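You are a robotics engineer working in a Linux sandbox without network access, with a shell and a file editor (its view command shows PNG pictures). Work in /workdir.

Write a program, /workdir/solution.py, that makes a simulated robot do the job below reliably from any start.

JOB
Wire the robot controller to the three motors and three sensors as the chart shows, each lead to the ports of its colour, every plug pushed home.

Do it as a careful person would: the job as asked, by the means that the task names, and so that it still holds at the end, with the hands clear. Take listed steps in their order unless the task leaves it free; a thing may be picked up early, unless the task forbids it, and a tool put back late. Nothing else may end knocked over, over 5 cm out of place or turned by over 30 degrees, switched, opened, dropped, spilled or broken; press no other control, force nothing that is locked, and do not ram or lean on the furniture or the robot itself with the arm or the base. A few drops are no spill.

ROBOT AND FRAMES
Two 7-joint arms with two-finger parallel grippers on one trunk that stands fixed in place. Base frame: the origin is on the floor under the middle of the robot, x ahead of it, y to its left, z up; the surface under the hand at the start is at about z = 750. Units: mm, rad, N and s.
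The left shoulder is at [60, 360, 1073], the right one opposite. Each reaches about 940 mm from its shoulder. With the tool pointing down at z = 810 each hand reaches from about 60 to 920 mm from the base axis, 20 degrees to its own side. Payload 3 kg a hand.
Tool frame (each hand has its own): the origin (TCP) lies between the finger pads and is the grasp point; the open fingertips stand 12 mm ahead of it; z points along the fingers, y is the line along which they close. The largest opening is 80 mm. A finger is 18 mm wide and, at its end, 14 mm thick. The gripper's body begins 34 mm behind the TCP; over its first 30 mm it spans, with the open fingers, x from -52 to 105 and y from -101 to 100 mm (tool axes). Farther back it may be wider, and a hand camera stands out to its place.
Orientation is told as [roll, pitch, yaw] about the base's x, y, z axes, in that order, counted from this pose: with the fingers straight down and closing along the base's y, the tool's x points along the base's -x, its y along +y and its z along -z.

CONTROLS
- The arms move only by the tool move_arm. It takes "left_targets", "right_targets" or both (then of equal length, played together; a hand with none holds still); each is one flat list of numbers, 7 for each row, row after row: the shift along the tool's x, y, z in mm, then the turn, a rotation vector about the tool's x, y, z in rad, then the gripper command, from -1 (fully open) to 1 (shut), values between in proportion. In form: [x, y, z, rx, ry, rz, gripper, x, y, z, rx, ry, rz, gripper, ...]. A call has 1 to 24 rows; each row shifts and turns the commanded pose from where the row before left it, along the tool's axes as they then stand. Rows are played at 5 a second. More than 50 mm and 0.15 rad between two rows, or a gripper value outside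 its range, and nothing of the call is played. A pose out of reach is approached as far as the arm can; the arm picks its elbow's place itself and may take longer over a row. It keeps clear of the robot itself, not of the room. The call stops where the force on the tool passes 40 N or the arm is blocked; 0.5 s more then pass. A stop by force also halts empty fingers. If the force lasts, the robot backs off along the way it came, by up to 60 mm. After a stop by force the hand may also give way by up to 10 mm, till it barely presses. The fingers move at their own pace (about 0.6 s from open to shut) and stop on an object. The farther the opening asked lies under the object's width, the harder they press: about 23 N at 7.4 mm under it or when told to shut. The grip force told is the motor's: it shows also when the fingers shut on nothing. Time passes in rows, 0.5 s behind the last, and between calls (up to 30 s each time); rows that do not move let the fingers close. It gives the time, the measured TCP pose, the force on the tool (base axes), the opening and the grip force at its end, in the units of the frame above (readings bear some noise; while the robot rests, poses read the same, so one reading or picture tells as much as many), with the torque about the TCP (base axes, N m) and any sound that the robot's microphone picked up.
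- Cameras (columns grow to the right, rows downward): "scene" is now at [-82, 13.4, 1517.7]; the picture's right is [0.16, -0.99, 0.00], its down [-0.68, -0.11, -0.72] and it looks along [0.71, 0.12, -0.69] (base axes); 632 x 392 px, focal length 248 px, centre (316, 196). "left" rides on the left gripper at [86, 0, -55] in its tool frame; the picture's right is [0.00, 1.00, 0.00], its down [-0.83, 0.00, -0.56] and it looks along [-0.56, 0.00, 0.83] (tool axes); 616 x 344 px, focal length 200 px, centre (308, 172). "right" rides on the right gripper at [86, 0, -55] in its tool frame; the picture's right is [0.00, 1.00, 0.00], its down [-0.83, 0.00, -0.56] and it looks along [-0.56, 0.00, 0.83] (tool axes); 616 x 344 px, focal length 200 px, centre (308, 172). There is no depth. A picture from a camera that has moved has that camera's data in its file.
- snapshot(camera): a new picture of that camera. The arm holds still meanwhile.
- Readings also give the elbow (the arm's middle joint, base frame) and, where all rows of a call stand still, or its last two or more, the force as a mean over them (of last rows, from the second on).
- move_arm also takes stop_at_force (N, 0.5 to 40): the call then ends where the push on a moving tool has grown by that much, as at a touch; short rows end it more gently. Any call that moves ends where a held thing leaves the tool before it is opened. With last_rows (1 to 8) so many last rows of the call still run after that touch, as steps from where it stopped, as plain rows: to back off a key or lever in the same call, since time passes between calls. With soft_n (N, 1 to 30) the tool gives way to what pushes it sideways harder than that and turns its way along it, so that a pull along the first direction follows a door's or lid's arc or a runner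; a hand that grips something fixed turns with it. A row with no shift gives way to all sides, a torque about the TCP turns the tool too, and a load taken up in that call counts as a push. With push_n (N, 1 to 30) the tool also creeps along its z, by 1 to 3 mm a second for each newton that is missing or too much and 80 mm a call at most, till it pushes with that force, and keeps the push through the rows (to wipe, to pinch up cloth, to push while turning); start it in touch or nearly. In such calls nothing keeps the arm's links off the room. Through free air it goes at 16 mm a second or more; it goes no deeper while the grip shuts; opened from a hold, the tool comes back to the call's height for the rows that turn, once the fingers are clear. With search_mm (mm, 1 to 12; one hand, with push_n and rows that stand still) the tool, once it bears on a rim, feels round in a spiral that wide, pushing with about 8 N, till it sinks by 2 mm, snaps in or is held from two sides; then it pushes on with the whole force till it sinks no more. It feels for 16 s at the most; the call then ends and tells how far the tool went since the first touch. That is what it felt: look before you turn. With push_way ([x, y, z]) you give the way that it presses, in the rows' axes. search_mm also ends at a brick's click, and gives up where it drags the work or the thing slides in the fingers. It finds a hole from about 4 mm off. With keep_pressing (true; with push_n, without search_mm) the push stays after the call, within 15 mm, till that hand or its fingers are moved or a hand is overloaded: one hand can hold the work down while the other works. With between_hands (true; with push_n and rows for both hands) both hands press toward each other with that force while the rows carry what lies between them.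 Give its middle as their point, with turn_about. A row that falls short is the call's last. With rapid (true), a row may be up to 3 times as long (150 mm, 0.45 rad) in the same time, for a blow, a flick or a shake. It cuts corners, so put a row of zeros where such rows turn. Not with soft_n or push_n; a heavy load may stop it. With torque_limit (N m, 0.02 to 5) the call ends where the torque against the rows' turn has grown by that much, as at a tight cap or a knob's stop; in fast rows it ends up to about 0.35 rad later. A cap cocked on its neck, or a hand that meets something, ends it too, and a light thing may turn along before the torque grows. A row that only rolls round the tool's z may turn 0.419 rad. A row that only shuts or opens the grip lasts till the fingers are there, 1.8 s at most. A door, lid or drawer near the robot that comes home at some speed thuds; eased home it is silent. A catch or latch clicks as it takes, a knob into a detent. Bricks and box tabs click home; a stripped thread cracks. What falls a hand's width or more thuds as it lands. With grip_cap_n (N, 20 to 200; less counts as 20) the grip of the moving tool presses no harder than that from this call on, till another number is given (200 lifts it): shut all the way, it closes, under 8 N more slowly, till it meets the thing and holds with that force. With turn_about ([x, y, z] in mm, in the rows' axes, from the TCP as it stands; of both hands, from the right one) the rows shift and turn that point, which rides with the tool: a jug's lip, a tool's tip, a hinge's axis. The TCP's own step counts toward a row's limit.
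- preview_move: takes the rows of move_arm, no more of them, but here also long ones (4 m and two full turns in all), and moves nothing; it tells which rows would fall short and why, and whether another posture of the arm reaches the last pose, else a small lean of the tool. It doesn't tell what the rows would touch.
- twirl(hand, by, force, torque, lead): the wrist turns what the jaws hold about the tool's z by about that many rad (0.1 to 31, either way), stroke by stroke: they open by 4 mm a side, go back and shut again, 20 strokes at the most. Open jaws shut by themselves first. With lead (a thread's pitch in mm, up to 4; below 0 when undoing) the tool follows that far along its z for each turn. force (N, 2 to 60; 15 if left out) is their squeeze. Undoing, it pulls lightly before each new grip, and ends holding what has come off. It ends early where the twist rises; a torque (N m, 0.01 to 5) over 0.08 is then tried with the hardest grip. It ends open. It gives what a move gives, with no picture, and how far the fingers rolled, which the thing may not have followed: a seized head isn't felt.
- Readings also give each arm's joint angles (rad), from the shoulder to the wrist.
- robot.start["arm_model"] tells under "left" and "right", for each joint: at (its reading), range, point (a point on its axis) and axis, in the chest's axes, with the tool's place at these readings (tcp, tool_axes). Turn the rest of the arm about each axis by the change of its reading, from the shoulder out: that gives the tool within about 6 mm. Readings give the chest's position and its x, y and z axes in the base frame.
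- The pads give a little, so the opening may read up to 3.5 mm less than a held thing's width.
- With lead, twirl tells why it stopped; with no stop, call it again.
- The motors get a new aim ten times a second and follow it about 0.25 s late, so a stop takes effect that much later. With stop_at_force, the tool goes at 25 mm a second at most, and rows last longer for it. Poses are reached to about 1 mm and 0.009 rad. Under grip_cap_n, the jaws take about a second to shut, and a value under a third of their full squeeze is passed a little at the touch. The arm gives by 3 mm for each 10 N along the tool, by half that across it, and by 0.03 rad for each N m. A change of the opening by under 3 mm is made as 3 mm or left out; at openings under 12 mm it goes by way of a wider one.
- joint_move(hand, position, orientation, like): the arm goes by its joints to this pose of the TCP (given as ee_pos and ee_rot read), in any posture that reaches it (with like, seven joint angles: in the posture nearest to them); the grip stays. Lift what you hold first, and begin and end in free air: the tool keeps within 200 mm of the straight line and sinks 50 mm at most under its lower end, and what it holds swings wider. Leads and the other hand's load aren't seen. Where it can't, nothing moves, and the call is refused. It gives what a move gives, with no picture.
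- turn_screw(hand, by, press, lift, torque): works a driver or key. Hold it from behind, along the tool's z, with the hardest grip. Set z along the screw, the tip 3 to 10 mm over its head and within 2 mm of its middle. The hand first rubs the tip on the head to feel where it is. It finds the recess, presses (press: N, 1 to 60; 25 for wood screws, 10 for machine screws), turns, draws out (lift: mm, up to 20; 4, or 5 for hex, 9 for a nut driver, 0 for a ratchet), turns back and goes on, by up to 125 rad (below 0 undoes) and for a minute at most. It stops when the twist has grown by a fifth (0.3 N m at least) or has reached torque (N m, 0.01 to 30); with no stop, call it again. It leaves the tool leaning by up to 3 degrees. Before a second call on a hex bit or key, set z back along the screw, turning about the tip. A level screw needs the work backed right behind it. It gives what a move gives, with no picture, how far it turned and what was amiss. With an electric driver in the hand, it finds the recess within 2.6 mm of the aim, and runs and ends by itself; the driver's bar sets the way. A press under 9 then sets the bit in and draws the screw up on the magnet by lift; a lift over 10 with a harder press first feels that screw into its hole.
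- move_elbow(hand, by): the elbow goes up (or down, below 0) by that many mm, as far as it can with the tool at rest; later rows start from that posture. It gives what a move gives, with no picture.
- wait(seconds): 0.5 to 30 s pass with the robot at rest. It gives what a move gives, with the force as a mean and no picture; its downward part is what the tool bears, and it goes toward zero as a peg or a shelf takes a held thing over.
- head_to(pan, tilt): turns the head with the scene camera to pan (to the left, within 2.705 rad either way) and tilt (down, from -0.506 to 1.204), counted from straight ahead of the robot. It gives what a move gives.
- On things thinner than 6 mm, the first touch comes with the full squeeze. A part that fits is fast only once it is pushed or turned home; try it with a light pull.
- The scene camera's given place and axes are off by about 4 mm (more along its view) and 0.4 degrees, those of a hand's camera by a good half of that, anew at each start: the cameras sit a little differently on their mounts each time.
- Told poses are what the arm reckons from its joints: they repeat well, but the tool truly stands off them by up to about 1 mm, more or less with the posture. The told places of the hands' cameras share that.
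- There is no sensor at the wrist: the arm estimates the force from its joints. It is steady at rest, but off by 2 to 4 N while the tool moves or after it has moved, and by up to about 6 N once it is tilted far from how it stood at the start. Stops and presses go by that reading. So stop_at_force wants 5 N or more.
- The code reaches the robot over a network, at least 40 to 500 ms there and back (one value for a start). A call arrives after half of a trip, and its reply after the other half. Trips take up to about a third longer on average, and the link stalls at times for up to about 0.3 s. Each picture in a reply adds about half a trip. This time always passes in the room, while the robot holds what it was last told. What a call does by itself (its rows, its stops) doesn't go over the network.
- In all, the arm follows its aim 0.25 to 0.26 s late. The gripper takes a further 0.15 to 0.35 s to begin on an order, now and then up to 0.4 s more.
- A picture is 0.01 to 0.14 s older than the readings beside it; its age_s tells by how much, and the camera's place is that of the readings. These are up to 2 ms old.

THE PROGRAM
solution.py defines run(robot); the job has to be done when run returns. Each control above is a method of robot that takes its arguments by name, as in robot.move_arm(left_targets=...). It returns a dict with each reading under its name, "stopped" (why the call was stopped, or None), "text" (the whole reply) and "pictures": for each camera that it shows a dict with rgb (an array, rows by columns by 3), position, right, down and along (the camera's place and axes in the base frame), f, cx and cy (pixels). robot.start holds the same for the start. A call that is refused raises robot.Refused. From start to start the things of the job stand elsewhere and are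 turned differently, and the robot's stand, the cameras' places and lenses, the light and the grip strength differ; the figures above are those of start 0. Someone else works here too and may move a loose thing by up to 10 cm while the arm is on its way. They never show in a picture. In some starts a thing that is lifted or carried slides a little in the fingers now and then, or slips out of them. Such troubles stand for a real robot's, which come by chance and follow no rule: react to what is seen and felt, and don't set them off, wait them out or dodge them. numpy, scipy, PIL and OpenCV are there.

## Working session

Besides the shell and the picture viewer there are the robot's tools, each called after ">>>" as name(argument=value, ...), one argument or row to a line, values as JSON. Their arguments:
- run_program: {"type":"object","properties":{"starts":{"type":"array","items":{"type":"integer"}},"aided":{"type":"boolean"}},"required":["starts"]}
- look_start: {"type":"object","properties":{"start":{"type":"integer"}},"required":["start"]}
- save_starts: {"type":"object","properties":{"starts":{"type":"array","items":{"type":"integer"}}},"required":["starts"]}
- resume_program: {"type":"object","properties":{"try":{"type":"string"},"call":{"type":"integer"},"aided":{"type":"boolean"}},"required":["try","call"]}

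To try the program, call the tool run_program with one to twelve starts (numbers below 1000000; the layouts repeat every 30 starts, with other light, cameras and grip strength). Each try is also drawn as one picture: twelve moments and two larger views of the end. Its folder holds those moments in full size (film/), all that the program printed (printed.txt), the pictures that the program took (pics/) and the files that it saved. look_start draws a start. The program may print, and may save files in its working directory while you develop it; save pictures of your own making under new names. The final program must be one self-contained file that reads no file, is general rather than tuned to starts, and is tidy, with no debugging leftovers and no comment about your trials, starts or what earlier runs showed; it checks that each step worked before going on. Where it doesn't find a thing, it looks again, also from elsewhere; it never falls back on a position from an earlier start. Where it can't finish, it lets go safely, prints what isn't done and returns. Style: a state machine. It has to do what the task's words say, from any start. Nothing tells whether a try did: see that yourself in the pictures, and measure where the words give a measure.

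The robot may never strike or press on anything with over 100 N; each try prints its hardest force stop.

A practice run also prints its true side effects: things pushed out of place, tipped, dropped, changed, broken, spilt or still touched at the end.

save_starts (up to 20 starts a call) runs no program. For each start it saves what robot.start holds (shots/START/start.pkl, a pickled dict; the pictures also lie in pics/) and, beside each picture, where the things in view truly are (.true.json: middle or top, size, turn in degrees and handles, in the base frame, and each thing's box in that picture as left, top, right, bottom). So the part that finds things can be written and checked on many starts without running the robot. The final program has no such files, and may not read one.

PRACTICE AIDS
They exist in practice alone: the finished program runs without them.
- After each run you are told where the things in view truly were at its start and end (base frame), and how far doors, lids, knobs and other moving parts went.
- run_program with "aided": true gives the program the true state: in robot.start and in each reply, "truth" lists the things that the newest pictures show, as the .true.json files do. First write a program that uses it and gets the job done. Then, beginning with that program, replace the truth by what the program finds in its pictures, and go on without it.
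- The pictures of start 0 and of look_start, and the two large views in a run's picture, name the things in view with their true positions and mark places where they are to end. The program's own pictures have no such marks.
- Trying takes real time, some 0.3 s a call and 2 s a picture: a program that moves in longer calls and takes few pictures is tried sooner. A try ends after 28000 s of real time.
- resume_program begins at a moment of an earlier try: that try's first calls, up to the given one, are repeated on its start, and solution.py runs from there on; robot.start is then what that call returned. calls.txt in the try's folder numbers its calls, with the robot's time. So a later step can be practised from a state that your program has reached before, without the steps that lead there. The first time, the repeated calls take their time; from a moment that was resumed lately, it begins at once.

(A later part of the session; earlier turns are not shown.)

>>> run_program(
  starts=[165,110,95,114,160,107,169,170,174,175],
  aided=true,
)

```text
start 165: the program ran to its end; ended at 1760 s after 895 calls; force stops 0; side effects: none; picture: runs/034_start165/film.png
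truly, at the start (base frame, mm): red motor lead middle [491.0, 286.0, 753.0]; red motor plug middle [604.0, 344.0, 757.0], turned -73.0 degrees; red motor plug middle [617.0, 302.0, 757.0], turned -73.0 degrees; yellow motor lead middle [506.0, 212.0, 753.0]; yellow motor plug middle [633.0, 227.0, 757.0], turned -94.0 degrees; yellow motor plug middle [630.0, 183.0, 757.0], turned -94.0 degrees; blue motor lead middle [509.0, 96.0, 753.0]; blue motor plug middle [631.0, 132.0, 757.0], turned -84.0 degrees; blue motor plug middle [635.0, 88.0, 757.0], turned -84.0 degrees; red sensor lead middle [531.0, 3.0, 753.0]; red sensor plug middle [655.0, 33.0, 757.0], turned -86.0 degrees; red sensor plug middle [658.0, -11.0, 757.0], turned -86.0 degrees; yellow sensor lead middle [528.0, -87.0, 753.0]; yellow sensor plug middle [655.0, -83.0, 757.0], turned -98.0 degrees; yellow sensor plug middle [649.0, -127.0, 757.0], turned -98.0 degrees; blue sensor lead middle [512.0, -267.0, 753.0]
truly, at the end (base frame, mm): red motor lead middle [575.0, 268.0, 777.0]; red motor plug middle [680.0, 396.0, 795.0], turned -89.0 degrees; red motor plug middle [680.0, 141.0, 795.0], turned -90.0 degrees; yellow motor lead middle [568.0, 214.0, 774.0]; yellow motor plug middle [680.0, 321.0, 795.0], turned -90.0 degrees; yellow motor plug middle [680.0, 107.0, 795.0], turned -90.0 degrees; blue motor lead middle [564.0, 160.0, 773.0]; blue motor plug middle [680.0, 246.0, 795.0], turned -90.0 degrees; blue motor plug middle [680.0, 73.0, 795.0], turned -90.0 degrees; red sensor lead middle [574.0, -85.0, 774.0]; red sensor plug middle [680.0, 39.0, 795.0], turned -90.0 degrees; red sensor plug middle [680.0, -209.0, 795.0], turned -90.0 degrees; yellow sensor lead middle [561.0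, -63.0, 773.0]; yellow sensor plug middle [680.0, 5.0, 795.0], turned -90.0 degrees; yellow sensor plug middle [680.0, -134.0, 795.0], turned -90.0 degrees; blue sensor lead middle [575.0, -155.0, 776.0]
0:C:bsD> 1:C:bsC> 2:C:ysD> 3:C:ysC> 4:rsD+ 5:rsC+ 6:C:rmD> 7:C:rmC> 8:C:ymD> 9:C:ymC> 10:bmD+ 11:bmC+ 12:ymC+ 13:ymD+ 14:ysC+ 15:ysD+ 16:rmC+ 17:rmD+ (unwind) 18:bsC+ 19:bsD+ [] fin

start 110: the program ran to its end; ended at 2049 s after 878 calls; force stops 0; side effects: none; picture: runs/034_start110/film.png
truly, at the start (base frame, mm): red motor lead middle [520.0, 279.0, 754.0]; red motor plug middle [623.0, 357.0, 757.0], turned -62.0 degrees; red motor plug middle [638.0, 315.0, 757.0], turned -63.0 degrees; yellow motor lead middle [534.0, 207.0, 754.0]; yellow motor plug middle [659.0, 225.0, 757.0], turned -89.0 degrees; yellow motor plug middle [658.0, 182.0, 757.0], turned -93.0 degrees; blue motor lead middle [619.0, 145.0, 753.0]; blue motor plug middle [746.0, 139.0, 757.0], turned -103.0 degrees; blue motor plug middle [736.0, 96.0, 757.0], turned -103.0 degrees; red sensor lead middle [559.0, 50.0, 753.0]; red sensor plug middle [674.0, -6.0, 757.0], turned -126.0 degrees; red sensor plug middle [648.0, -42.0, 757.0], turned -126.0 degrees; yellow sensor lead middle [512.0, -63.0, 753.0]; yellow sensor plug middle [636.0, -95.0, 757.0], turned -114.0 degrees; yellow sensor plug middle [617.0, -135.0, 757.0], turned -114.0 degrees; blue sensor lead middle [515.0, -179.0, 753.0]
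truly, at the end (base frame, mm): red motor lead middle [676.0, 267.0, 775.0]; red motor plug middle [780.0, 396.0, 795.0], turned -90.0 degrees; red motor plug middle [780.0, 141.0, 795.0], turned -90.0 degrees; yellow motor lead middle [668.0, 214.0, 775.0]; yellow motor plug middle [780.0, 321.0, 795.0], turned -90.0 degrees; yellow motor plug middle [780.0, 107.0, 795.0], turned -90.0 degrees; blue motor lead middle [664.0, 158.0, 772.0]; blue motor plug middle [780.0, 245.0, 795.0], turned -90.0 degrees; blue motor plug middle [780.0, 73.0, 795.0], turned -90.0 degrees; red sensor lead middle [674.0, -85.0, 774.0]; red sensor plug middle [780.0, 39.0, 795.0], turned -90.0 degrees; yellow sensor lead middle [660.0, -63.0, 773.0]; yellow sensor plug middle [780.0, 5.0, 795.0], turned -90.0 degrees; yellow sensor plug middle [780.0, -134.0, 795.0], turned -90.0 degrees; blue sensor lead middle [675.0, -155.0, 775.0]; blue sensor plug middle [780.0, -29.0, 795.0], turned -90.0 degrees
0:C:rmD> 1:C:rmC> 2:C:ymD> 3:C:ymC~> 4:bmD+ 5:bmC+ 6:C:bsD> 7:C:bsC> 8:C:ysD> 9:C:ysC> 10:rsD+ 11:rsC+ 12:ymC+ 13:ymD~+ 14:ysC+ 15:ysD+ 16:rmC+ 17:rmD+ 18:bsC+ 19:bsD+ [] fin

start 95: the program ran to its end; ended at 1492 s after 811 calls; force stops 1, the hardest at 40 N; side effects: none; picture: runs/034_start95/film.png
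truly, at the start (base frame, mm): red motor lead middle [609.0, 519.0, 753.0]; red motor plug middle [729.0, 479.0, 757.0], turned -119.0 degrees; red motor plug middle [708.0, 440.0, 757.0], turned -119.0 degrees; yellow motor lead middle [543.0, 282.0, 753.0]; yellow motor plug middle [669.0, 298.0, 757.0], turned -93.0 degrees; yellow motor plug middle [667.0, 254.0, 757.0], turned -93.0 degrees; blue motor lead middle [536.0, 135.0, 753.0]; blue motor plug middle [656.0, 175.0, 757.0], turned -82.0 degrees; blue motor plug middle [663.0, 132.0, 757.0], turned -82.0 degrees; red sensor lead middle [591.0, 60.0, 753.0]; red sensor plug middle [720.0, 65.0, 757.0], turned -96.0 degrees; red sensor plug middle [711.0, 22.0, 757.0], turned -92.0 degrees; yellow sensor lead middle [511.0, -2.0, 754.0]; yellow sensor plug middle [618.0, 63.0, 758.0], turned -74.0 degrees; yellow sensor plug middle [645.0, -5.0, 757.0], turned -84.0 degrees; blue sensor lead middle [545.0, -115.0, 753.0]
truly, at the end (base frame, mm): red motor lead middle [675.0, 318.0, 777.0]; red motor plug middle [780.0, 446.0, 795.0], turned -90.0 degrees; red motor plug middle [780.0, 191.0, 795.0], turned -90.0 degrees; yellow motor lead middle [668.0, 264.0, 774.0]; yellow motor plug middle [780.0, 371.0, 795.0], turned -90.0 degrees; yellow motor plug middle [780.0, 157.0, 795.0], turned -91.0 degrees; blue motor lead middle [663.0, 210.0, 773.0]; blue motor plug middle [780.0, 296.0, 795.0], turned -90.0 degrees; blue motor plug middle [780.0, 123.0, 795.0], turned -90.0 degrees; red sensor lead middle [674.0, -35.0, 773.0]; red sensor plug middle [780.0, 89.0, 795.0], turned -90.0 degrees; red sensor plug middle [780.0, -159.0, 795.0], turned -90.0 degrees; yellow sensor lead middle [661.0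, -13.0, 773.0]; yellow sensor plug middle [780.0, 55.0, 795.0], turned -90.0 degrees; yellow sensor plug middle [780.0, -84.0, 795.0], turned -90.0 degrees; blue sensor lead middle [675.0, -105.0, 775.0]
0:C:ymD> 1:C:ymC> 2:bmD+ 3:bmC+ 4:C:bsD> 5:C:bsC> 6:C:ysD> 7:C:ysC~> 8:rsD+ 9:rsC+ 10:ymC+ 11:ymD+ 12:ysC+ 13:ysD+ 14:rmC+ 15:rmD+ 16:bsC+ 17:bsD+ [] fin

start 114: the program ran to its end; ended at 1758 s after 890 calls; force stops 0; side effects: none; picture: runs/034_start114/film.png
truly, at the start (base frame, mm): red motor lead middle [466.0, 295.0, 753.0]; red motor plug middle [581.0, 350.0, 757.0], turned -75.0 degrees; red motor plug middle [593.0, 307.0, 757.0], turned -75.0 degrees; yellow motor lead middle [505.0, 208.0, 753.0]; yellow motor plug middle [628.0, 243.0, 757.0], turned -78.0 degrees; yellow motor plug middle [630.0, 208.0, 757.0], turned -79.0 degrees; blue motor lead middle [526.0, 129.0, 753.0]; blue motor plug middle [652.0, 144.0, 757.0], turned -88.0 degrees; blue motor plug middle [649.0, 101.0, 757.0], turned -94.0 degrees; red sensor lead middle [446.0, -126.0, 753.0]; red sensor plug middle [534.0, -33.0, 757.0], turned -53.0 degrees; red sensor plug middle [560.0, -68.0, 757.0], turned -53.0 degrees; yellow sensor lead middle [509.0, -100.0, 759.0]; yellow sensor plug middle [633.0, -74.0, 757.0], turned -90.0 degrees; yellow sensor plug middle [633.0, -118.0, 757.0], turned -90.0 degrees; blue sensor lead middle [497.0, -310.0, 753.0]
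truly, at the end (base frame, mm): red motor lead middle [575.0, 218.0, 776.0]; red motor plug middle [680.0, 346.0, 795.0], turned -90.0 degrees; red motor plug middle [680.0, 91.0, 795.0], turned -90.0 degrees; yellow motor lead middle [568.0, 164.0, 774.0]; yellow motor plug middle [680.0, 271.0, 795.0], turned -90.0 degrees; yellow motor plug middle [680.0, 57.0, 795.0], turned -90.0 degrees; blue motor lead middle [563.0, 108.0, 771.0]; blue motor plug middle [680.0, 196.0, 794.0], turned -90.0 degrees; blue motor plug middle [680.0, 23.0, 795.0], turned -90.0 degrees; red sensor lead middle [574.0, -136.0, 774.0]; red sensor plug middle [680.0, -11.0, 795.0], turned -89.0 degrees; red sensor plug middle [680.0, -259.0, 795.0], turned -90.0 degrees; yellow sensor lead middle [560.0, -114.0, 777.0]; yellow sensor plug middle [680.0, -45.0, 795.0], turned -90.0 degrees; yellow sensor plug middle [680.0, -184.0, 795.0], turned -90.0 degrees; blue sensor lead middle [575.0, -206.0, 777.0]
0:C:bsD> 1:C:bsC> 2:C:ysD> 3:C:ysC> 4:rsD+ 5:rsC+ (unwind) 6:C:rmD> 7:C:rmC> 8:C:ymD> 9:C:ymC> 10:bmC+ 11:bmD+ 12:ymC+ 13:ymD+ 14:ysC+ 15:ysD+ 16:rmC+ 17:rmD+ 18:bsC+ 19:bsD+ [] fin

start 160: the program ran to its end; ended at 2069 s after 973 calls; force stops 1, the hardest at 40 N; side effects: none; picture: runs/034_start160/film.png
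truly, at the start (base frame, mm): red motor lead middle [453.0, 349.0, 753.0]; red motor plug middle [579.0, 370.0, 757.0], turned -91.0 degrees; red motor plug middle [578.0, 326.0, 757.0], turned -91.0 degrees; yellow motor lead middle [551.0, 294.0, 753.0]; yellow motor plug middle [680.0, 287.0, 757.0], turned -113.0 degrees; yellow motor plug middle [663.0, 247.0, 757.0], turned -113.0 degrees; blue motor lead middle [536.0, 181.0, 753.0]; blue motor plug middle [660.0, 203.0, 757.0], turned -90.0 degrees; blue motor plug middle [661.0, 159.0, 757.0], turned -90.0 degrees; red sensor lead middle [579.0, 0.0, 753.0]; red sensor plug middle [680.0, 77.0, 757.0], turned -63.0 degrees; red sensor plug middle [700.0, 37.0, 757.0], turned -63.0 degrees; yellow sensor lead middle [475.0, -153.0, 753.0]; yellow sensor plug middle [597.0, -116.0, 757.0], turned -83.0 degrees; yellow sensor plug middle [603.0, -160.0, 757.0], turned -83.0 degrees; blue sensor lead middle [537.0, -268.0, 753.0]
truly, at the end (base frame, mm): red motor lead middle [625.0, 268.0, 779.0]; red motor plug middle [730.0, 396.0, 795.0], turned -90.0 degrees; red motor plug middle [730.0, 141.0, 795.0], turned -91.0 degrees; yellow motor lead middle [619.0, 207.0, 776.0]; yellow motor plug middle [730.0, 320.0, 796.0], turned -90.0 degrees; yellow motor plug middle [730.0, 107.0, 795.0], turned -91.0 degrees; blue motor lead middle [613.0, 159.0, 774.0]; blue motor plug middle [730.0, 245.0, 795.0], turned -90.0 degrees; blue motor plug middle [730.0, 73.0, 795.0], turned -90.0 degrees; red sensor lead middle [624.0, -85.0, 773.0]; red sensor plug middle [730.0, 38.0, 795.0], turned -89.0 degrees; red sensor plug middle [730.0, -209.0, 795.0], turned -90.0 degrees; yellow sensor lead middle [611.0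, -63.0, 773.0]; yellow sensor plug middle [730.0, 5.0, 795.0], turned -90.0 degrees; yellow sensor plug middle [730.0, -134.0, 795.0], turned -90.0 degrees; blue sensor lead middle [625.0, -156.0, 776.0]
0:C:bsD> 1:C:bsC> 2:C:ysD> 3:C:ysC> 4:rsD+ 5:rsC+ 6:C:rmD> 7:C:rmC~> 8:C:rmC> 9:C:ymD> 10:C:ymC> 11:bmC+ 12:bmD+ 13:ymC+ 14:ymD+ 15:ysC+ 16:ysD+ 17:rmC gra car ins put/ 18:rmC+ 19:rmD+ 20:bsC+ 21:bsD+ [] fin

start 107: the program ran to its end; ended at 2187 s after 1102 calls; force stops 0; side effects: none; picture: runs/034_start107/film.png
truly, at the start (base frame, mm): red motor lead middle [562.0, 300.0, 753.0]; red motor plug middle [673.0, 363.0, 757.0], turned -70.0 degrees; red motor plug middle [687.0, 322.0, 757.0], turned -70.0 degrees; yellow motor lead middle [590.0, 154.0, 753.0]; yellow motor plug middle [697.0, 222.0, 757.0], turned -68.0 degrees; yellow motor plug middle [714.0, 181.0, 757.0], turned -68.0 degrees; blue motor lead middle [571.0, 107.0, 757.0]; blue motor plug middle [693.0, 107.0, 757.0], turned -98.0 degrees; blue motor plug middle [687.0, 64.0, 757.0], turned -97.0 degrees; red sensor lead middle [483.0, 76.0, 754.0]; red sensor plug middle [601.0, 123.0, 758.0], turned -78.0 degrees; red sensor plug middle [611.0, 80.0, 757.0], turned -77.0 degrees; yellow sensor lead middle [487.0, -132.0, 753.0]; yellow sensor plug middle [612.0, -109.0, 757.0], turned -89.0 degrees; yellow sensor plug middle [613.0, -153.0, 757.0], turned -90.0 degrees; blue sensor lead middle [530.0, -219.0, 753.0]
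truly, at the end (base frame, mm): red motor lead middle [625.0, 268.0, 776.0]; red motor plug middle [730.0, 396.0, 795.0], turned -90.0 degrees; red motor plug middle [730.0, 141.0, 795.0], turned -90.0 degrees; yellow motor lead middle [619.0, 213.0, 774.0]; yellow motor plug middle [730.0, 321.0, 795.0], turned -90.0 degrees; yellow motor plug middle [730.0, 107.0, 795.0], turned -90.0 degrees; blue motor lead middle [614.0, 160.0, 773.0]; blue motor plug middle [730.0, 245.0, 795.0], turned -90.0 degrees; blue motor plug middle [730.0, 73.0, 794.0], turned -90.0 degrees; red sensor lead middle [624.0, -85.0, 774.0]; red sensor plug middle [730.0, 39.0, 795.0], turned -90.0 degrees; red sensor plug middle [730.0, -209.0, 795.0], turned -90.0 degrees; yellow sensor lead middle [611.0, -63.0, 773.0]; yellow sensor plug middle [730.0, 5.0, 795.0], turned -90.0 degrees; yellow sensor plug middle [730.0, -134.0, 795.0], turned -90.0 degrees; blue sensor lead middle [625.0, -155.0, 776.0]
0:C:bsD> 1:C:bsC> 2:C:ysD> 3:C:ysC> 4:MV:rsD~> 5:rsD~ gra/ 6:MV:rsD~> 7:C:rmD> 8:C:rmC> 9:C:ymD> 10:C:ymC> 11:bmD+ 12:bmC+ 13:rsD gra car ins put/ 14:rsC+ 15:rsD+ 16:ymC^+ 17:ymD+ 18:ysC+ 19:ysD+ 20:rmC gra (slip) car put/ 21:rmC~+ 22:rmD+ 23:bsC+ (unwind) 24:bsD+ [] fin

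start 169: the program ran to its end; ended at 1640 s after 878 calls; force stops 0; side effects: none; picture: runs/034_start169/film.png
truly, at the start (base frame, mm): red motor lead middle [558.0, 255.0, 753.0]; red motor plug middle [675.0, 207.0, 757.0], turned -122.0 degrees; red motor plug middle [652.0, 170.0, 757.0], turned -122.0 degrees; yellow motor lead middle [610.0, 37.0, 753.0]; yellow motor plug middle [717.0, 105.0, 757.0], turned -68.0 degrees; yellow motor plug middle [734.0, 64.0, 757.0], turned -68.0 degrees; blue motor lead middle [582.0, -76.0, 753.0]; blue motor plug middle [696.0, -22.0, 757.0], turned -74.0 degrees; blue motor plug middle [708.0, -64.0, 757.0], turned -74.0 degrees; red sensor lead middle [542.0, -213.0, 754.0]; red sensor plug middle [652.0, -148.0, 757.0], turned -68.0 degrees; red sensor plug middle [665.0, -186.0, 757.0], turned -66.0 degrees; yellow sensor lead middle [491.0, -241.0, 755.0]; yellow sensor plug middle [620.0, -247.0, 758.0], turned -100.0 degrees; yellow sensor plug middle [608.0, -284.0, 757.0], turned -100.0 degrees; blue sensor lead middle [543.0, -448.0, 753.0]
truly, at the end (base frame, mm): red motor lead middle [675.0, 118.0, 777.0]; red motor plug middle [780.0, 246.0, 795.0], turned -90.0 degrees; red motor plug middle [780.0, -9.0, 795.0], turned -90.0 degrees; yellow motor lead middle [668.0, 64.0, 775.0]; yellow motor plug middle [780.0, 171.0, 795.0], turned -90.0 degrees; yellow motor plug middle [780.0, -43.0, 795.0], turned -91.0 degrees; blue motor lead middle [663.0, 10.0, 773.0]; blue motor plug middle [780.0, 96.0, 795.0], turned -90.0 degrees; blue motor plug middle [780.0, -77.0, 795.0], turned -90.0 degrees; red sensor lead middle [674.0, -235.0, 774.0]; red sensor plug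 middle [780.0, -111.0, 795.0], turned -90.0 degrees; red sensor plug middle [780.0, -359.0, 795.0], turned -90.0 degrees; yellow sensor lead middle [661.0, -211.0, 771.0]; yellow sensor plug middle [780.0, -145.0, 795.0], turned -90.0 degrees; blue sensor lead middle [675.0, -305.0, 775.0]; blue sensor plug middle [780.0, -179.0, 795.0], turned -90.0 degrees
0:C:rmD> 1:C:rmC> 2:C:ymD> 3:C:ymC> 4:bmD+ 5:bmC+ 6:C:bsD> 7:C:bsC> 8:C:ysD> 9:C:ysC> 10:rsD+ 11:rsC+ 12:ymC+ 13:ymD+ 14:ysC+ 15:ysD+ 16:rmC+ 17:rmD+ 18:bsC+ 19:bsD+ [] fin

start 170: the program ran to its end; ended at 1813 s after 888 calls; force stops 0; side effects: none; picture: runs/034_start170/film.png
truly, at the start (base frame, mm): red motor lead middle [520.0, 279.0, 754.0]; red motor plug middle [623.0, 357.0, 757.0], turned -62.0 degrees; red motor plug middle [638.0, 315.0, 757.0], turned -63.0 degrees; yellow motor lead middle [534.0, 207.0, 754.0]; yellow motor plug middle [659.0, 225.0, 757.0], turned -89.0 degrees; yellow motor plug middle [658.0, 182.0, 757.0], turned -93.0 degrees; blue motor lead middle [619.0, 145.0, 753.0]; blue motor plug middle [746.0, 139.0, 757.0], turned -103.0 degrees; blue motor plug middle [736.0, 96.0, 757.0], turned -103.0 degrees; red sensor lead middle [559.0, 50.0, 753.0]; red sensor plug middle [674.0, -6.0, 757.0], turned -126.0 degrees; red sensor plug middle [648.0, -42.0, 757.0], turned -126.0 degrees; yellow sensor lead middle [512.0, -63.0, 753.0]; yellow sensor plug middle [636.0, -95.0, 757.0], turned -114.0 degrees; yellow sensor plug middle [617.0, -135.0, 757.0], turned -114.0 degrees; blue sensor lead middle [515.0, -179.0, 753.0]
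truly, at the end (base frame, mm): red motor lead middle [680.0, 269.0, 776.0]; red motor plug middle [780.0, 395.0, 795.0], turned -90.0 degrees; red motor plug middle [780.0, 141.0, 795.0], turned -90.0 degrees; yellow motor lead middle [669.0, 214.0, 774.0]; yellow motor plug middle [780.0, 321.0, 795.0], turned -90.0 degrees; yellow motor plug middle [780.0, 106.0, 795.0], turned -90.0 degrees; blue motor lead middle [664.0, 156.0, 771.0]; blue motor plug middle [780.0, 246.0, 795.0], turned -90.0 degrees; blue motor plug middle [780.0, 72.0, 795.0], turned -90.0 degrees; red sensor lead middle [674.0, -85.0, 773.0]; red sensor plug middle [780.0, 39.0, 795.0], turned -90.0 degrees; red sensor plug middle [780.0, -209.0, 795.0], turned -90.0 degrees; yellow sensor lead middle [660.0, -63.0, 772.0]; yellow sensor plug middle [780.0, 5.0, 795.0], turned -90.0 degrees; yellow sensor plug middle [780.0, -134.0, 795.0], turned -90.0 degrees; blue sensor lead middle [675.0, -155.0, 775.0]
0:C:rmD> 1:C:rmC> 2:C:ymD> 3:C:ymC~> 4:bmD+ 5:bmC+ 6:C:bsD> 7:C:bsC> 8:C:ysD> 9:C:ysC> 10:rsD+ 11:rsC+ 12:ymC+ 13:ymD~+ 14:ysC+ 15:ysD+ 16:rmC+ 17:rmD+ 18:bsC+ 19:bsD+ [] fin

start 174: the program ran to its end; ended at 1619 s after 894 calls; force stops 0; side effects: none; picture: runs/034_start174/film.png
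truly, at the start (base frame, mm): red motor lead middle [466.0, 295.0, 753.0]; red motor plug middle [581.0, 350.0, 757.0], turned -75.0 degrees; red motor plug middle [593.0, 307.0, 757.0], turned -75.0 degrees; yellow motor lead middle [505.0, 208.0, 753.0]; yellow motor plug middle [628.0, 243.0, 757.0], turned -78.0 degrees; yellow motor plug middle [630.0, 208.0, 757.0], turned -79.0 degrees; blue motor lead middle [526.0, 129.0, 753.0]; blue motor plug middle [652.0, 144.0, 757.0], turned -88.0 degrees; blue motor plug middle [649.0, 101.0, 757.0], turned -94.0 degrees; red sensor lead middle [446.0, -126.0, 753.0]; red sensor plug middle [534.0, -33.0, 757.0], turned -53.0 degrees; red sensor plug middle [560.0, -68.0, 757.0], turned -53.0 degrees; yellow sensor lead middle [509.0, -100.0, 759.0]; yellow sensor plug middle [633.0, -74.0, 757.0], turned -90.0 degrees; yellow sensor plug middle [633.0, -118.0, 757.0], turned -90.0 degrees; blue sensor lead middle [497.0, -310.0, 753.0]
truly, at the end (base frame, mm): red motor lead middle [575.0, 218.0, 776.0]; red motor plug middle [680.0, 346.0, 795.0], turned -90.0 degrees; red motor plug middle [680.0, 91.0, 795.0], turned -90.0 degrees; yellow motor lead middle [568.0, 164.0, 774.0]; yellow motor plug middle [680.0, 270.0, 795.0], turned -90.0 degrees; yellow motor plug middle [680.0, 57.0, 795.0], turned -91.0 degrees; blue motor lead middle [563.0, 108.0, 772.0]; blue motor plug middle [680.0, 195.0, 794.0], turned -90.0 degrees; blue motor plug middle [680.0, 23.0, 795.0], turned -90.0 degrees; red sensor lead middle [574.0, -136.0, 773.0]; red sensor plug middle [680.0, -12.0, 795.0], turned -89.0 degrees; red sensor plug middle [680.0, -259.0, 795.0], turned -90.0 degrees; yellow sensor lead middle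 [560.0, -114.0, 777.0]; yellow sensor plug middle [680.0, -45.0, 795.0], turned -90.0 degrees; yellow sensor plug middle [680.0, -184.0, 795.0], turned -90.0 degrees; blue sensor lead middle [574.0, -206.0, 777.0]
0:C:bsD> 1:C:bsC> 2:C:ysD> 3:C:ysC> 4:rsD+ 5:rsC+ (unwind) 6:C:rmD> 7:C:rmC> 8:C:ymD> 9:C:ymC> 10:bmC+ 11:bmD+ 12:ymC+ 13:ymD+ 14:ysC+ 15:ysD+ 16:rmC+ 17:rmD+ 18:bsC+ 19:bsD+ [] fin

start 175: the program ran to its end; ended at 4672 s after 2759 calls; force stops 1, the hardest at 40 N; side effects: none; picture: runs/034_start175/film.png
truly, at the start (base frame, mm): red motor lead middle [370.0, 115.0, 753.0]; red motor plug middle [476.0, 186.0, 757.0], turned -67.0 degrees; red motor plug middle [494.0, 145.0, 757.0], turned -67.0 degrees; yellow motor lead middle [508.0, 172.0, 757.0]; yellow motor plug middle [627.0, 129.0, 757.0], turned -122.0 degrees; yellow motor plug middle [603.0, 92.0, 757.0], turned -122.0 degrees; blue motor lead middle [448.0, -78.0, 753.0]; blue motor plug middle [574.0, -64.0, 757.0], turned -94.0 degrees; blue motor plug middle [571.0, -108.0, 757.0], turned -94.0 degrees; red sensor lead middle [531.0, -161.0, 753.0]; red sensor plug middle [656.0, -136.0, 757.0], turned -89.0 degrees; red sensor plug middle [657.0, -180.0, 757.0], turned -89.0 degrees; yellow sensor lead middle [430.0, -215.0, 753.0]; yellow sensor plug middle [558.0, -217.0, 757.0], turned -101.0 degrees; yellow sensor plug middle [550.0, -260.0, 757.0], turned -101.0 degrees; blue sensor lead middle [519.0, -472.0, 753.0]
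truly, at the end (base frame, mm): red motor lead middle [597.0, 119.0, 781.0]; red motor plug middle [680.0, -9.0, 795.0], turned -90.0 degrees; red motor plug middle [680.0, 245.0, 795.0], turned -89.0 degrees; yellow motor lead middle [575.0, 85.0, 773.0]; yellow motor plug middle [674.0, 182.0, 791.0], turned -120.0 degrees; yellow motor plug middle [680.0, -43.0, 795.0], turned -91.0 degrees; blue motor lead middle [564.0, 9.0, 772.0]; blue motor plug middle [680.0, 96.0, 795.0], turned -90.0 degrees; blue motor plug middle [680.0, -77.0, 795.0], turned -91.0 degrees; red sensor lead middle [574.0, -235.0, 773.0]; red sensor plug middle [680.0, -111.0, 795.0], turned -90.0 degrees; red sensor plug middle [680.0, -359.0, 795.0], turned -90.0 degrees; yellow sensor lead middle [560.0, -213.0, 773.0]; yellow sensor plug middle [680.0, -145.0, 795.0], turned -90.0 degrees; yellow sensor plug middle [680.0, -284.0, 795.0], turned -90.0 degrees; blue sensor lead middle [575.0, -306.0, 775.0]
Not done: the yellow motor lead at the motor is not pushed home.
0:C:rmD~> 1:C:rmC> 2:bmD+ 3:bmC+ 4:C:bsD> 5:C:bsC> 6:C:ysD> 7:C:ysC> 8:rsD+ 9:rsC+ 10:MV:ymC~> 11:ymC~+ 12:ymD+ 13:MV:rmC> 14:MV:rmC~ gra/ 15:rmC~> 16:PRESS:ymD rel 17:MV:rmC~> 18:MV:rmC~ gra (pop) mov/ 19:PRESS:ymD rel 20:PRESS:ymD rel 21:rmC^ gra car ins put/ 22:C:rmD> 23:ymD+ 24:rmC gra/ 25:ysC+ 26:ysD+ (unwind) 27:MV:rmC~> 28:MV:rmC~> 29:rmC~ gra/ 30:rmD^ gra/ 31:rmD~+ 32:rmC^ (pop)+ 33:PRESS:ymD rel 34:bsC+ 35:bsD+ [ymD0.0] [ymD0.0] [ymD0.0] [ymD0.0] (reach) [ymD0.0] (reach) [ymD0.0] (reach) [ymD0.0] (reach) [ymD0.0] (reach) [ymD0.0] (reach) [ymD0.0] (reach) [ymD0.0] (reach) [ymD0.0] (reach) [ymD0.0] (reach) [ymD0.0] (reach) [ymD0.0] (reach) [ymD0.0] (reach) [ymD0.0] (reach) [ymD0.0] (reach) [ymD0.0] (reach) [ymD0.0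] (reach) [ymD0.0] (reach) [ymD0.0] fin
```

```bash
cd /workdir && grep -E "^APPROACH|^PRESS|passed its limit|pop" runs/034_start175/log.txt | sed 's/q \[[^]]*\]//' | cut -c1-170 | head -48; python rv.py 34:175:0-3,10-21 | tail -2
```

```text
APPROACH call 37 t 46.0 rmD 2.80 l (468.9,183.2,763.9|r-0 p-3 y23) open 30.0 back 6 land -0 side -0 skew 0 ret 0 goal (499.5,280.5,763.9|r0 p-3 y39)
APPROACH call 79 t 123.1 rmC 4.03 l (449.6,125.3,763.7|r0 p-3 y19) open 23.0 back 48 land 48 side 1 skew -7 ret 0 goal (490.9,210.5,763.7|r0 p-3 y33)
APPROACH call 118 t 199.5 bmD 0.09 l (570.2,-63.5,765.4|r0 p-18 y-4) open 30.0 back 3 land 3 side 0 skew -0 ret 0
APPROACH call 162 t 288.9 bmC 0.07 r (570.5,-104.0,766.0|r0 p-18 y-50) open 30.0 back 6 land 6 side 0 skew -0 ret 0
APPROACH call 205 t 375.4 bsD 1.62 r (640.7,-477.1,763.8|r-0 p-3 y8) open 27.0 back 6 land 6 side 0 skew 0 ret 0 goal (589.2,-546.5,763.8|r-0 p-3 y-14)
APPROACH call 247 t 449.7 bsC 1.83 r (616.3,-435.8,764.3|r0 p-3 y8) open 27.0 back 24 land 24 side 0 skew -0 ret 0 goal (570.9,-488.2,764.3|r-0 p-3 y-9)
APPROACH call 288 t 525.7 ysD 2.60 r (543.6,-259.1,763.8|r0 p-3 y-10) open 27.0 back 6 land 6 side 0 skew -0 ret 0 goal (530.6,-431.5,763.8|r0 p-3 y-47)
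APPROACH call 330 t 603.0 ysC 2.67 r (546.9,-217.1,763.7|r-0 p-3 y12) open 27.0 back 24 land 24 side 0 skew 0 ret 0 goal (529.0,-374.5,763.7|r0 p-3 y-34)
APPROACH call 372 t 682.8 rsD 0.12 r (648.3,-180.5,765.5|r0 p-18 y1) open 27.0 back 9 land 9 side 0 skew 0 ret 0
APPROACH call 418 t 769.4 rsC 0.30 r (642.7,-148.8,765.5|r-0 p-18 y23) open 33.0 back 3 land 3 side 0 skew -17 ret 0
APPROACH call 464 t 855.8 ymC 2.47 l (575.0,163.1,767.0|r0 p-3 y-50) open 23.0 back 48 land 106 side 12 skew -2 ret 0 goal (512.2,153.0,767.0|r0 p-3 y-50)
APPROACH call 505 t 936.9 ymC 1.69 l (521.0,115.2,765.4|r0 p-18 y-65) open 16 back 9 land 92 side -7 skew 0 ret 0
APPROACH call 558 t 1035.8 ymD 0.00 l (634.7,162.2,765.5|r0 p-18 y-8) open 30.0 back 3 land 3 side 0 skew 0 ret 0
APPROACH call 604 t 1115.8 rmC 3.55 l (556.8,134.5,763.2|r0 p-3 y45) open 16 back 59 land 59 side -1 skew -0 ret 0 goal (485.5,190.5,763.2|r0 p-3 y45)
APPROACH call 644 t 1187.0 rmC 4.38 l (537.8,120.0,763.2|r-0 p-3 y52) open 16 back 83 land 74 side -5 skew 10 ret 0 goal (479.4,185.9,763.2|r-0 p-3 y52)
APPROACH call 679 t 1253.7 rmC 4.12 l (589.0,174.5,770.3|r0 p-25 y43) open 16 back 9 land 69 side -1 skew -0 ret 70
PRESS call 721 t 1341.7 ymD
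APPROACH call 758 t 1406.5 rmC 4.15 l (584.3,165.4,770.5|r0 p-17 y44) open 23.0 back 35 land 68 side -3 skew 0 ret 0 goal (506.7,162.9,770.5|r0 p-17 y44)
APPROACH call 799 t 1484.2 rmC 4.77 l (583.1,164.8,769.7|r0 p-17 y44) open 23.0 back 36 land 68 side -5 skew 3 ret 0 goal (505.4,162.5,769.7|r0 p-17 y44)
     l 24r 7 -> (580.6,162.6,779.8|r0 p-17 y47) F [ 0.4 -1.1 -1.7] w 5.8 t 1528.8  heard: pop stopped in row 7 (left hand): the force on the tool changed by as much as w 
PRESS call 845 t 1575.3 ymD
PRESS call 884 t 1643.7 ymD
APPROACH call 931 t 1742.7 rmC 1.97 l (594.3,193.9,765.9|r-0 p-18 y51) open 30.0 back 3 land -36 side 14 skew 0 ret 0
     l 27r 10 -> (617.9,222.7,773.8|r-1 p-18 y51) F [ 0.4 -3.6 -1.7] w 29.5 t 1783.2   stopped in row 10 (left hand): the force on the tool passed its limit at 40 
APPROACH call 976 t 1857.5 rmD 1.79 l (520.7,144.0,769.7|r0 p-3 y67) open 23.0 back 37 land 37 side -1 skew 5 ret 0 goal (480.3,231.9,769.7|r0 p-3 y57)
APPROACH call 1019 t 1948.8 ymD 1.07 l (658.8,143.9,770.1|r0 p-22 y-7) open 26.0 back 9 land 9 side 0 skew -0 ret 0
APPROACH call 1064 t 2029.1 rmC 2.15 l (620.7,194.2,790.9|r0 p-25 y42) open 30.0 back 4 land 4 side 0 skew -17 ret 40
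APPROACH call 1100 t 2099.7 ysC 0.05 r (546.0,-386.0,765.4|r0 p-18 y-33) open 27.0 back 3 land 3 side 0 skew 0 ret 0
APPROACH call 1146 t 2185.7 ysD 0.05 r (529.0,-395.8,765.4|r0 p-18 y-74) open 27.0 back 3 land 3 side 0 skew 0 ret 0
APPROACH call 1193 t 2273.7 rmC 5.55 r (515.6,108.3,763.2|r0 p-3 y35) open 16 back 125 land 181 side 73 skew -30 ret 0 goal (415.2,106.6,763.2|r0 p-3 y22)
APPROACH call 1234 t 2358.0 rmC 3.41 l (499.8,115.3,763.2|r0 p-3 y17) open 23.0 back 78 land 104 side 48 skew -39 ret 0 goal (419.1,144.7,763.2|r-0 p-3 y12)
APPROACH call 1274 t 2438.6 rmC 2.18 l (563.4,170.1,770.0|r0 p-18 y53) open 30.0 back 5 land -33 side 0 skew 0 ret 0
APPROACH call 1314 t 2511.6 rmD 1.22 l (549.8,143.9,765.9|r0 p-18 y57) open 30.0 back 3 land -33 side 14 skew 0 ret 0
APPROACH call 1355 t 2591.1 rmD 1.41 l (538.2,114.9,766.1|r0 p-18 y63) open 16 back 3 land -45 side -0 skew 0 ret 0
APPROACH call 1403 t 2688.0 rmC 3.38 l (659.6,174.3,770.3|r0 p-25 y0) open 26.0 back 9 land 23 side -40 skew -0 ret 34
     l 25r 10 -> (658.9,175.3,770.3|r0 p-25 y0) F [ 1.6 -1.8 -1.5] w 25.6 t 2727.8  heard: pop  
PRESS call 1458 t 2793.8 ymD
APPROACH call 1504 t 2891.8 bsC 0.05 r (591.8,-491.1,765.5|r0 p-18 y-12) open 27.0 back 3 land 3 side 0 skew 0 ret 0
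APPROACH call 1547 t 2987.7 bsD 0.05 r (566.5,-436.4,765.4|r0 p-18 y-68) open 27.0 back 3 land 3 side 0 skew 0 ret 0
0:C:rmD~> 1:C:rmC> 2:bmD+ 3:bmC+ 4:C:bsD> 5:C:bsC> 6:C:ysD> 7:C:ysC> 8:rsD+ 9:rsC+ 10:MV:ymC~> 11:ymC~+ 12:ymD+ 13:MV:rmC> 14:MV:rmC~ gra/ 15:rmC~> 16:PRESS:ymD rel 17:MV
```

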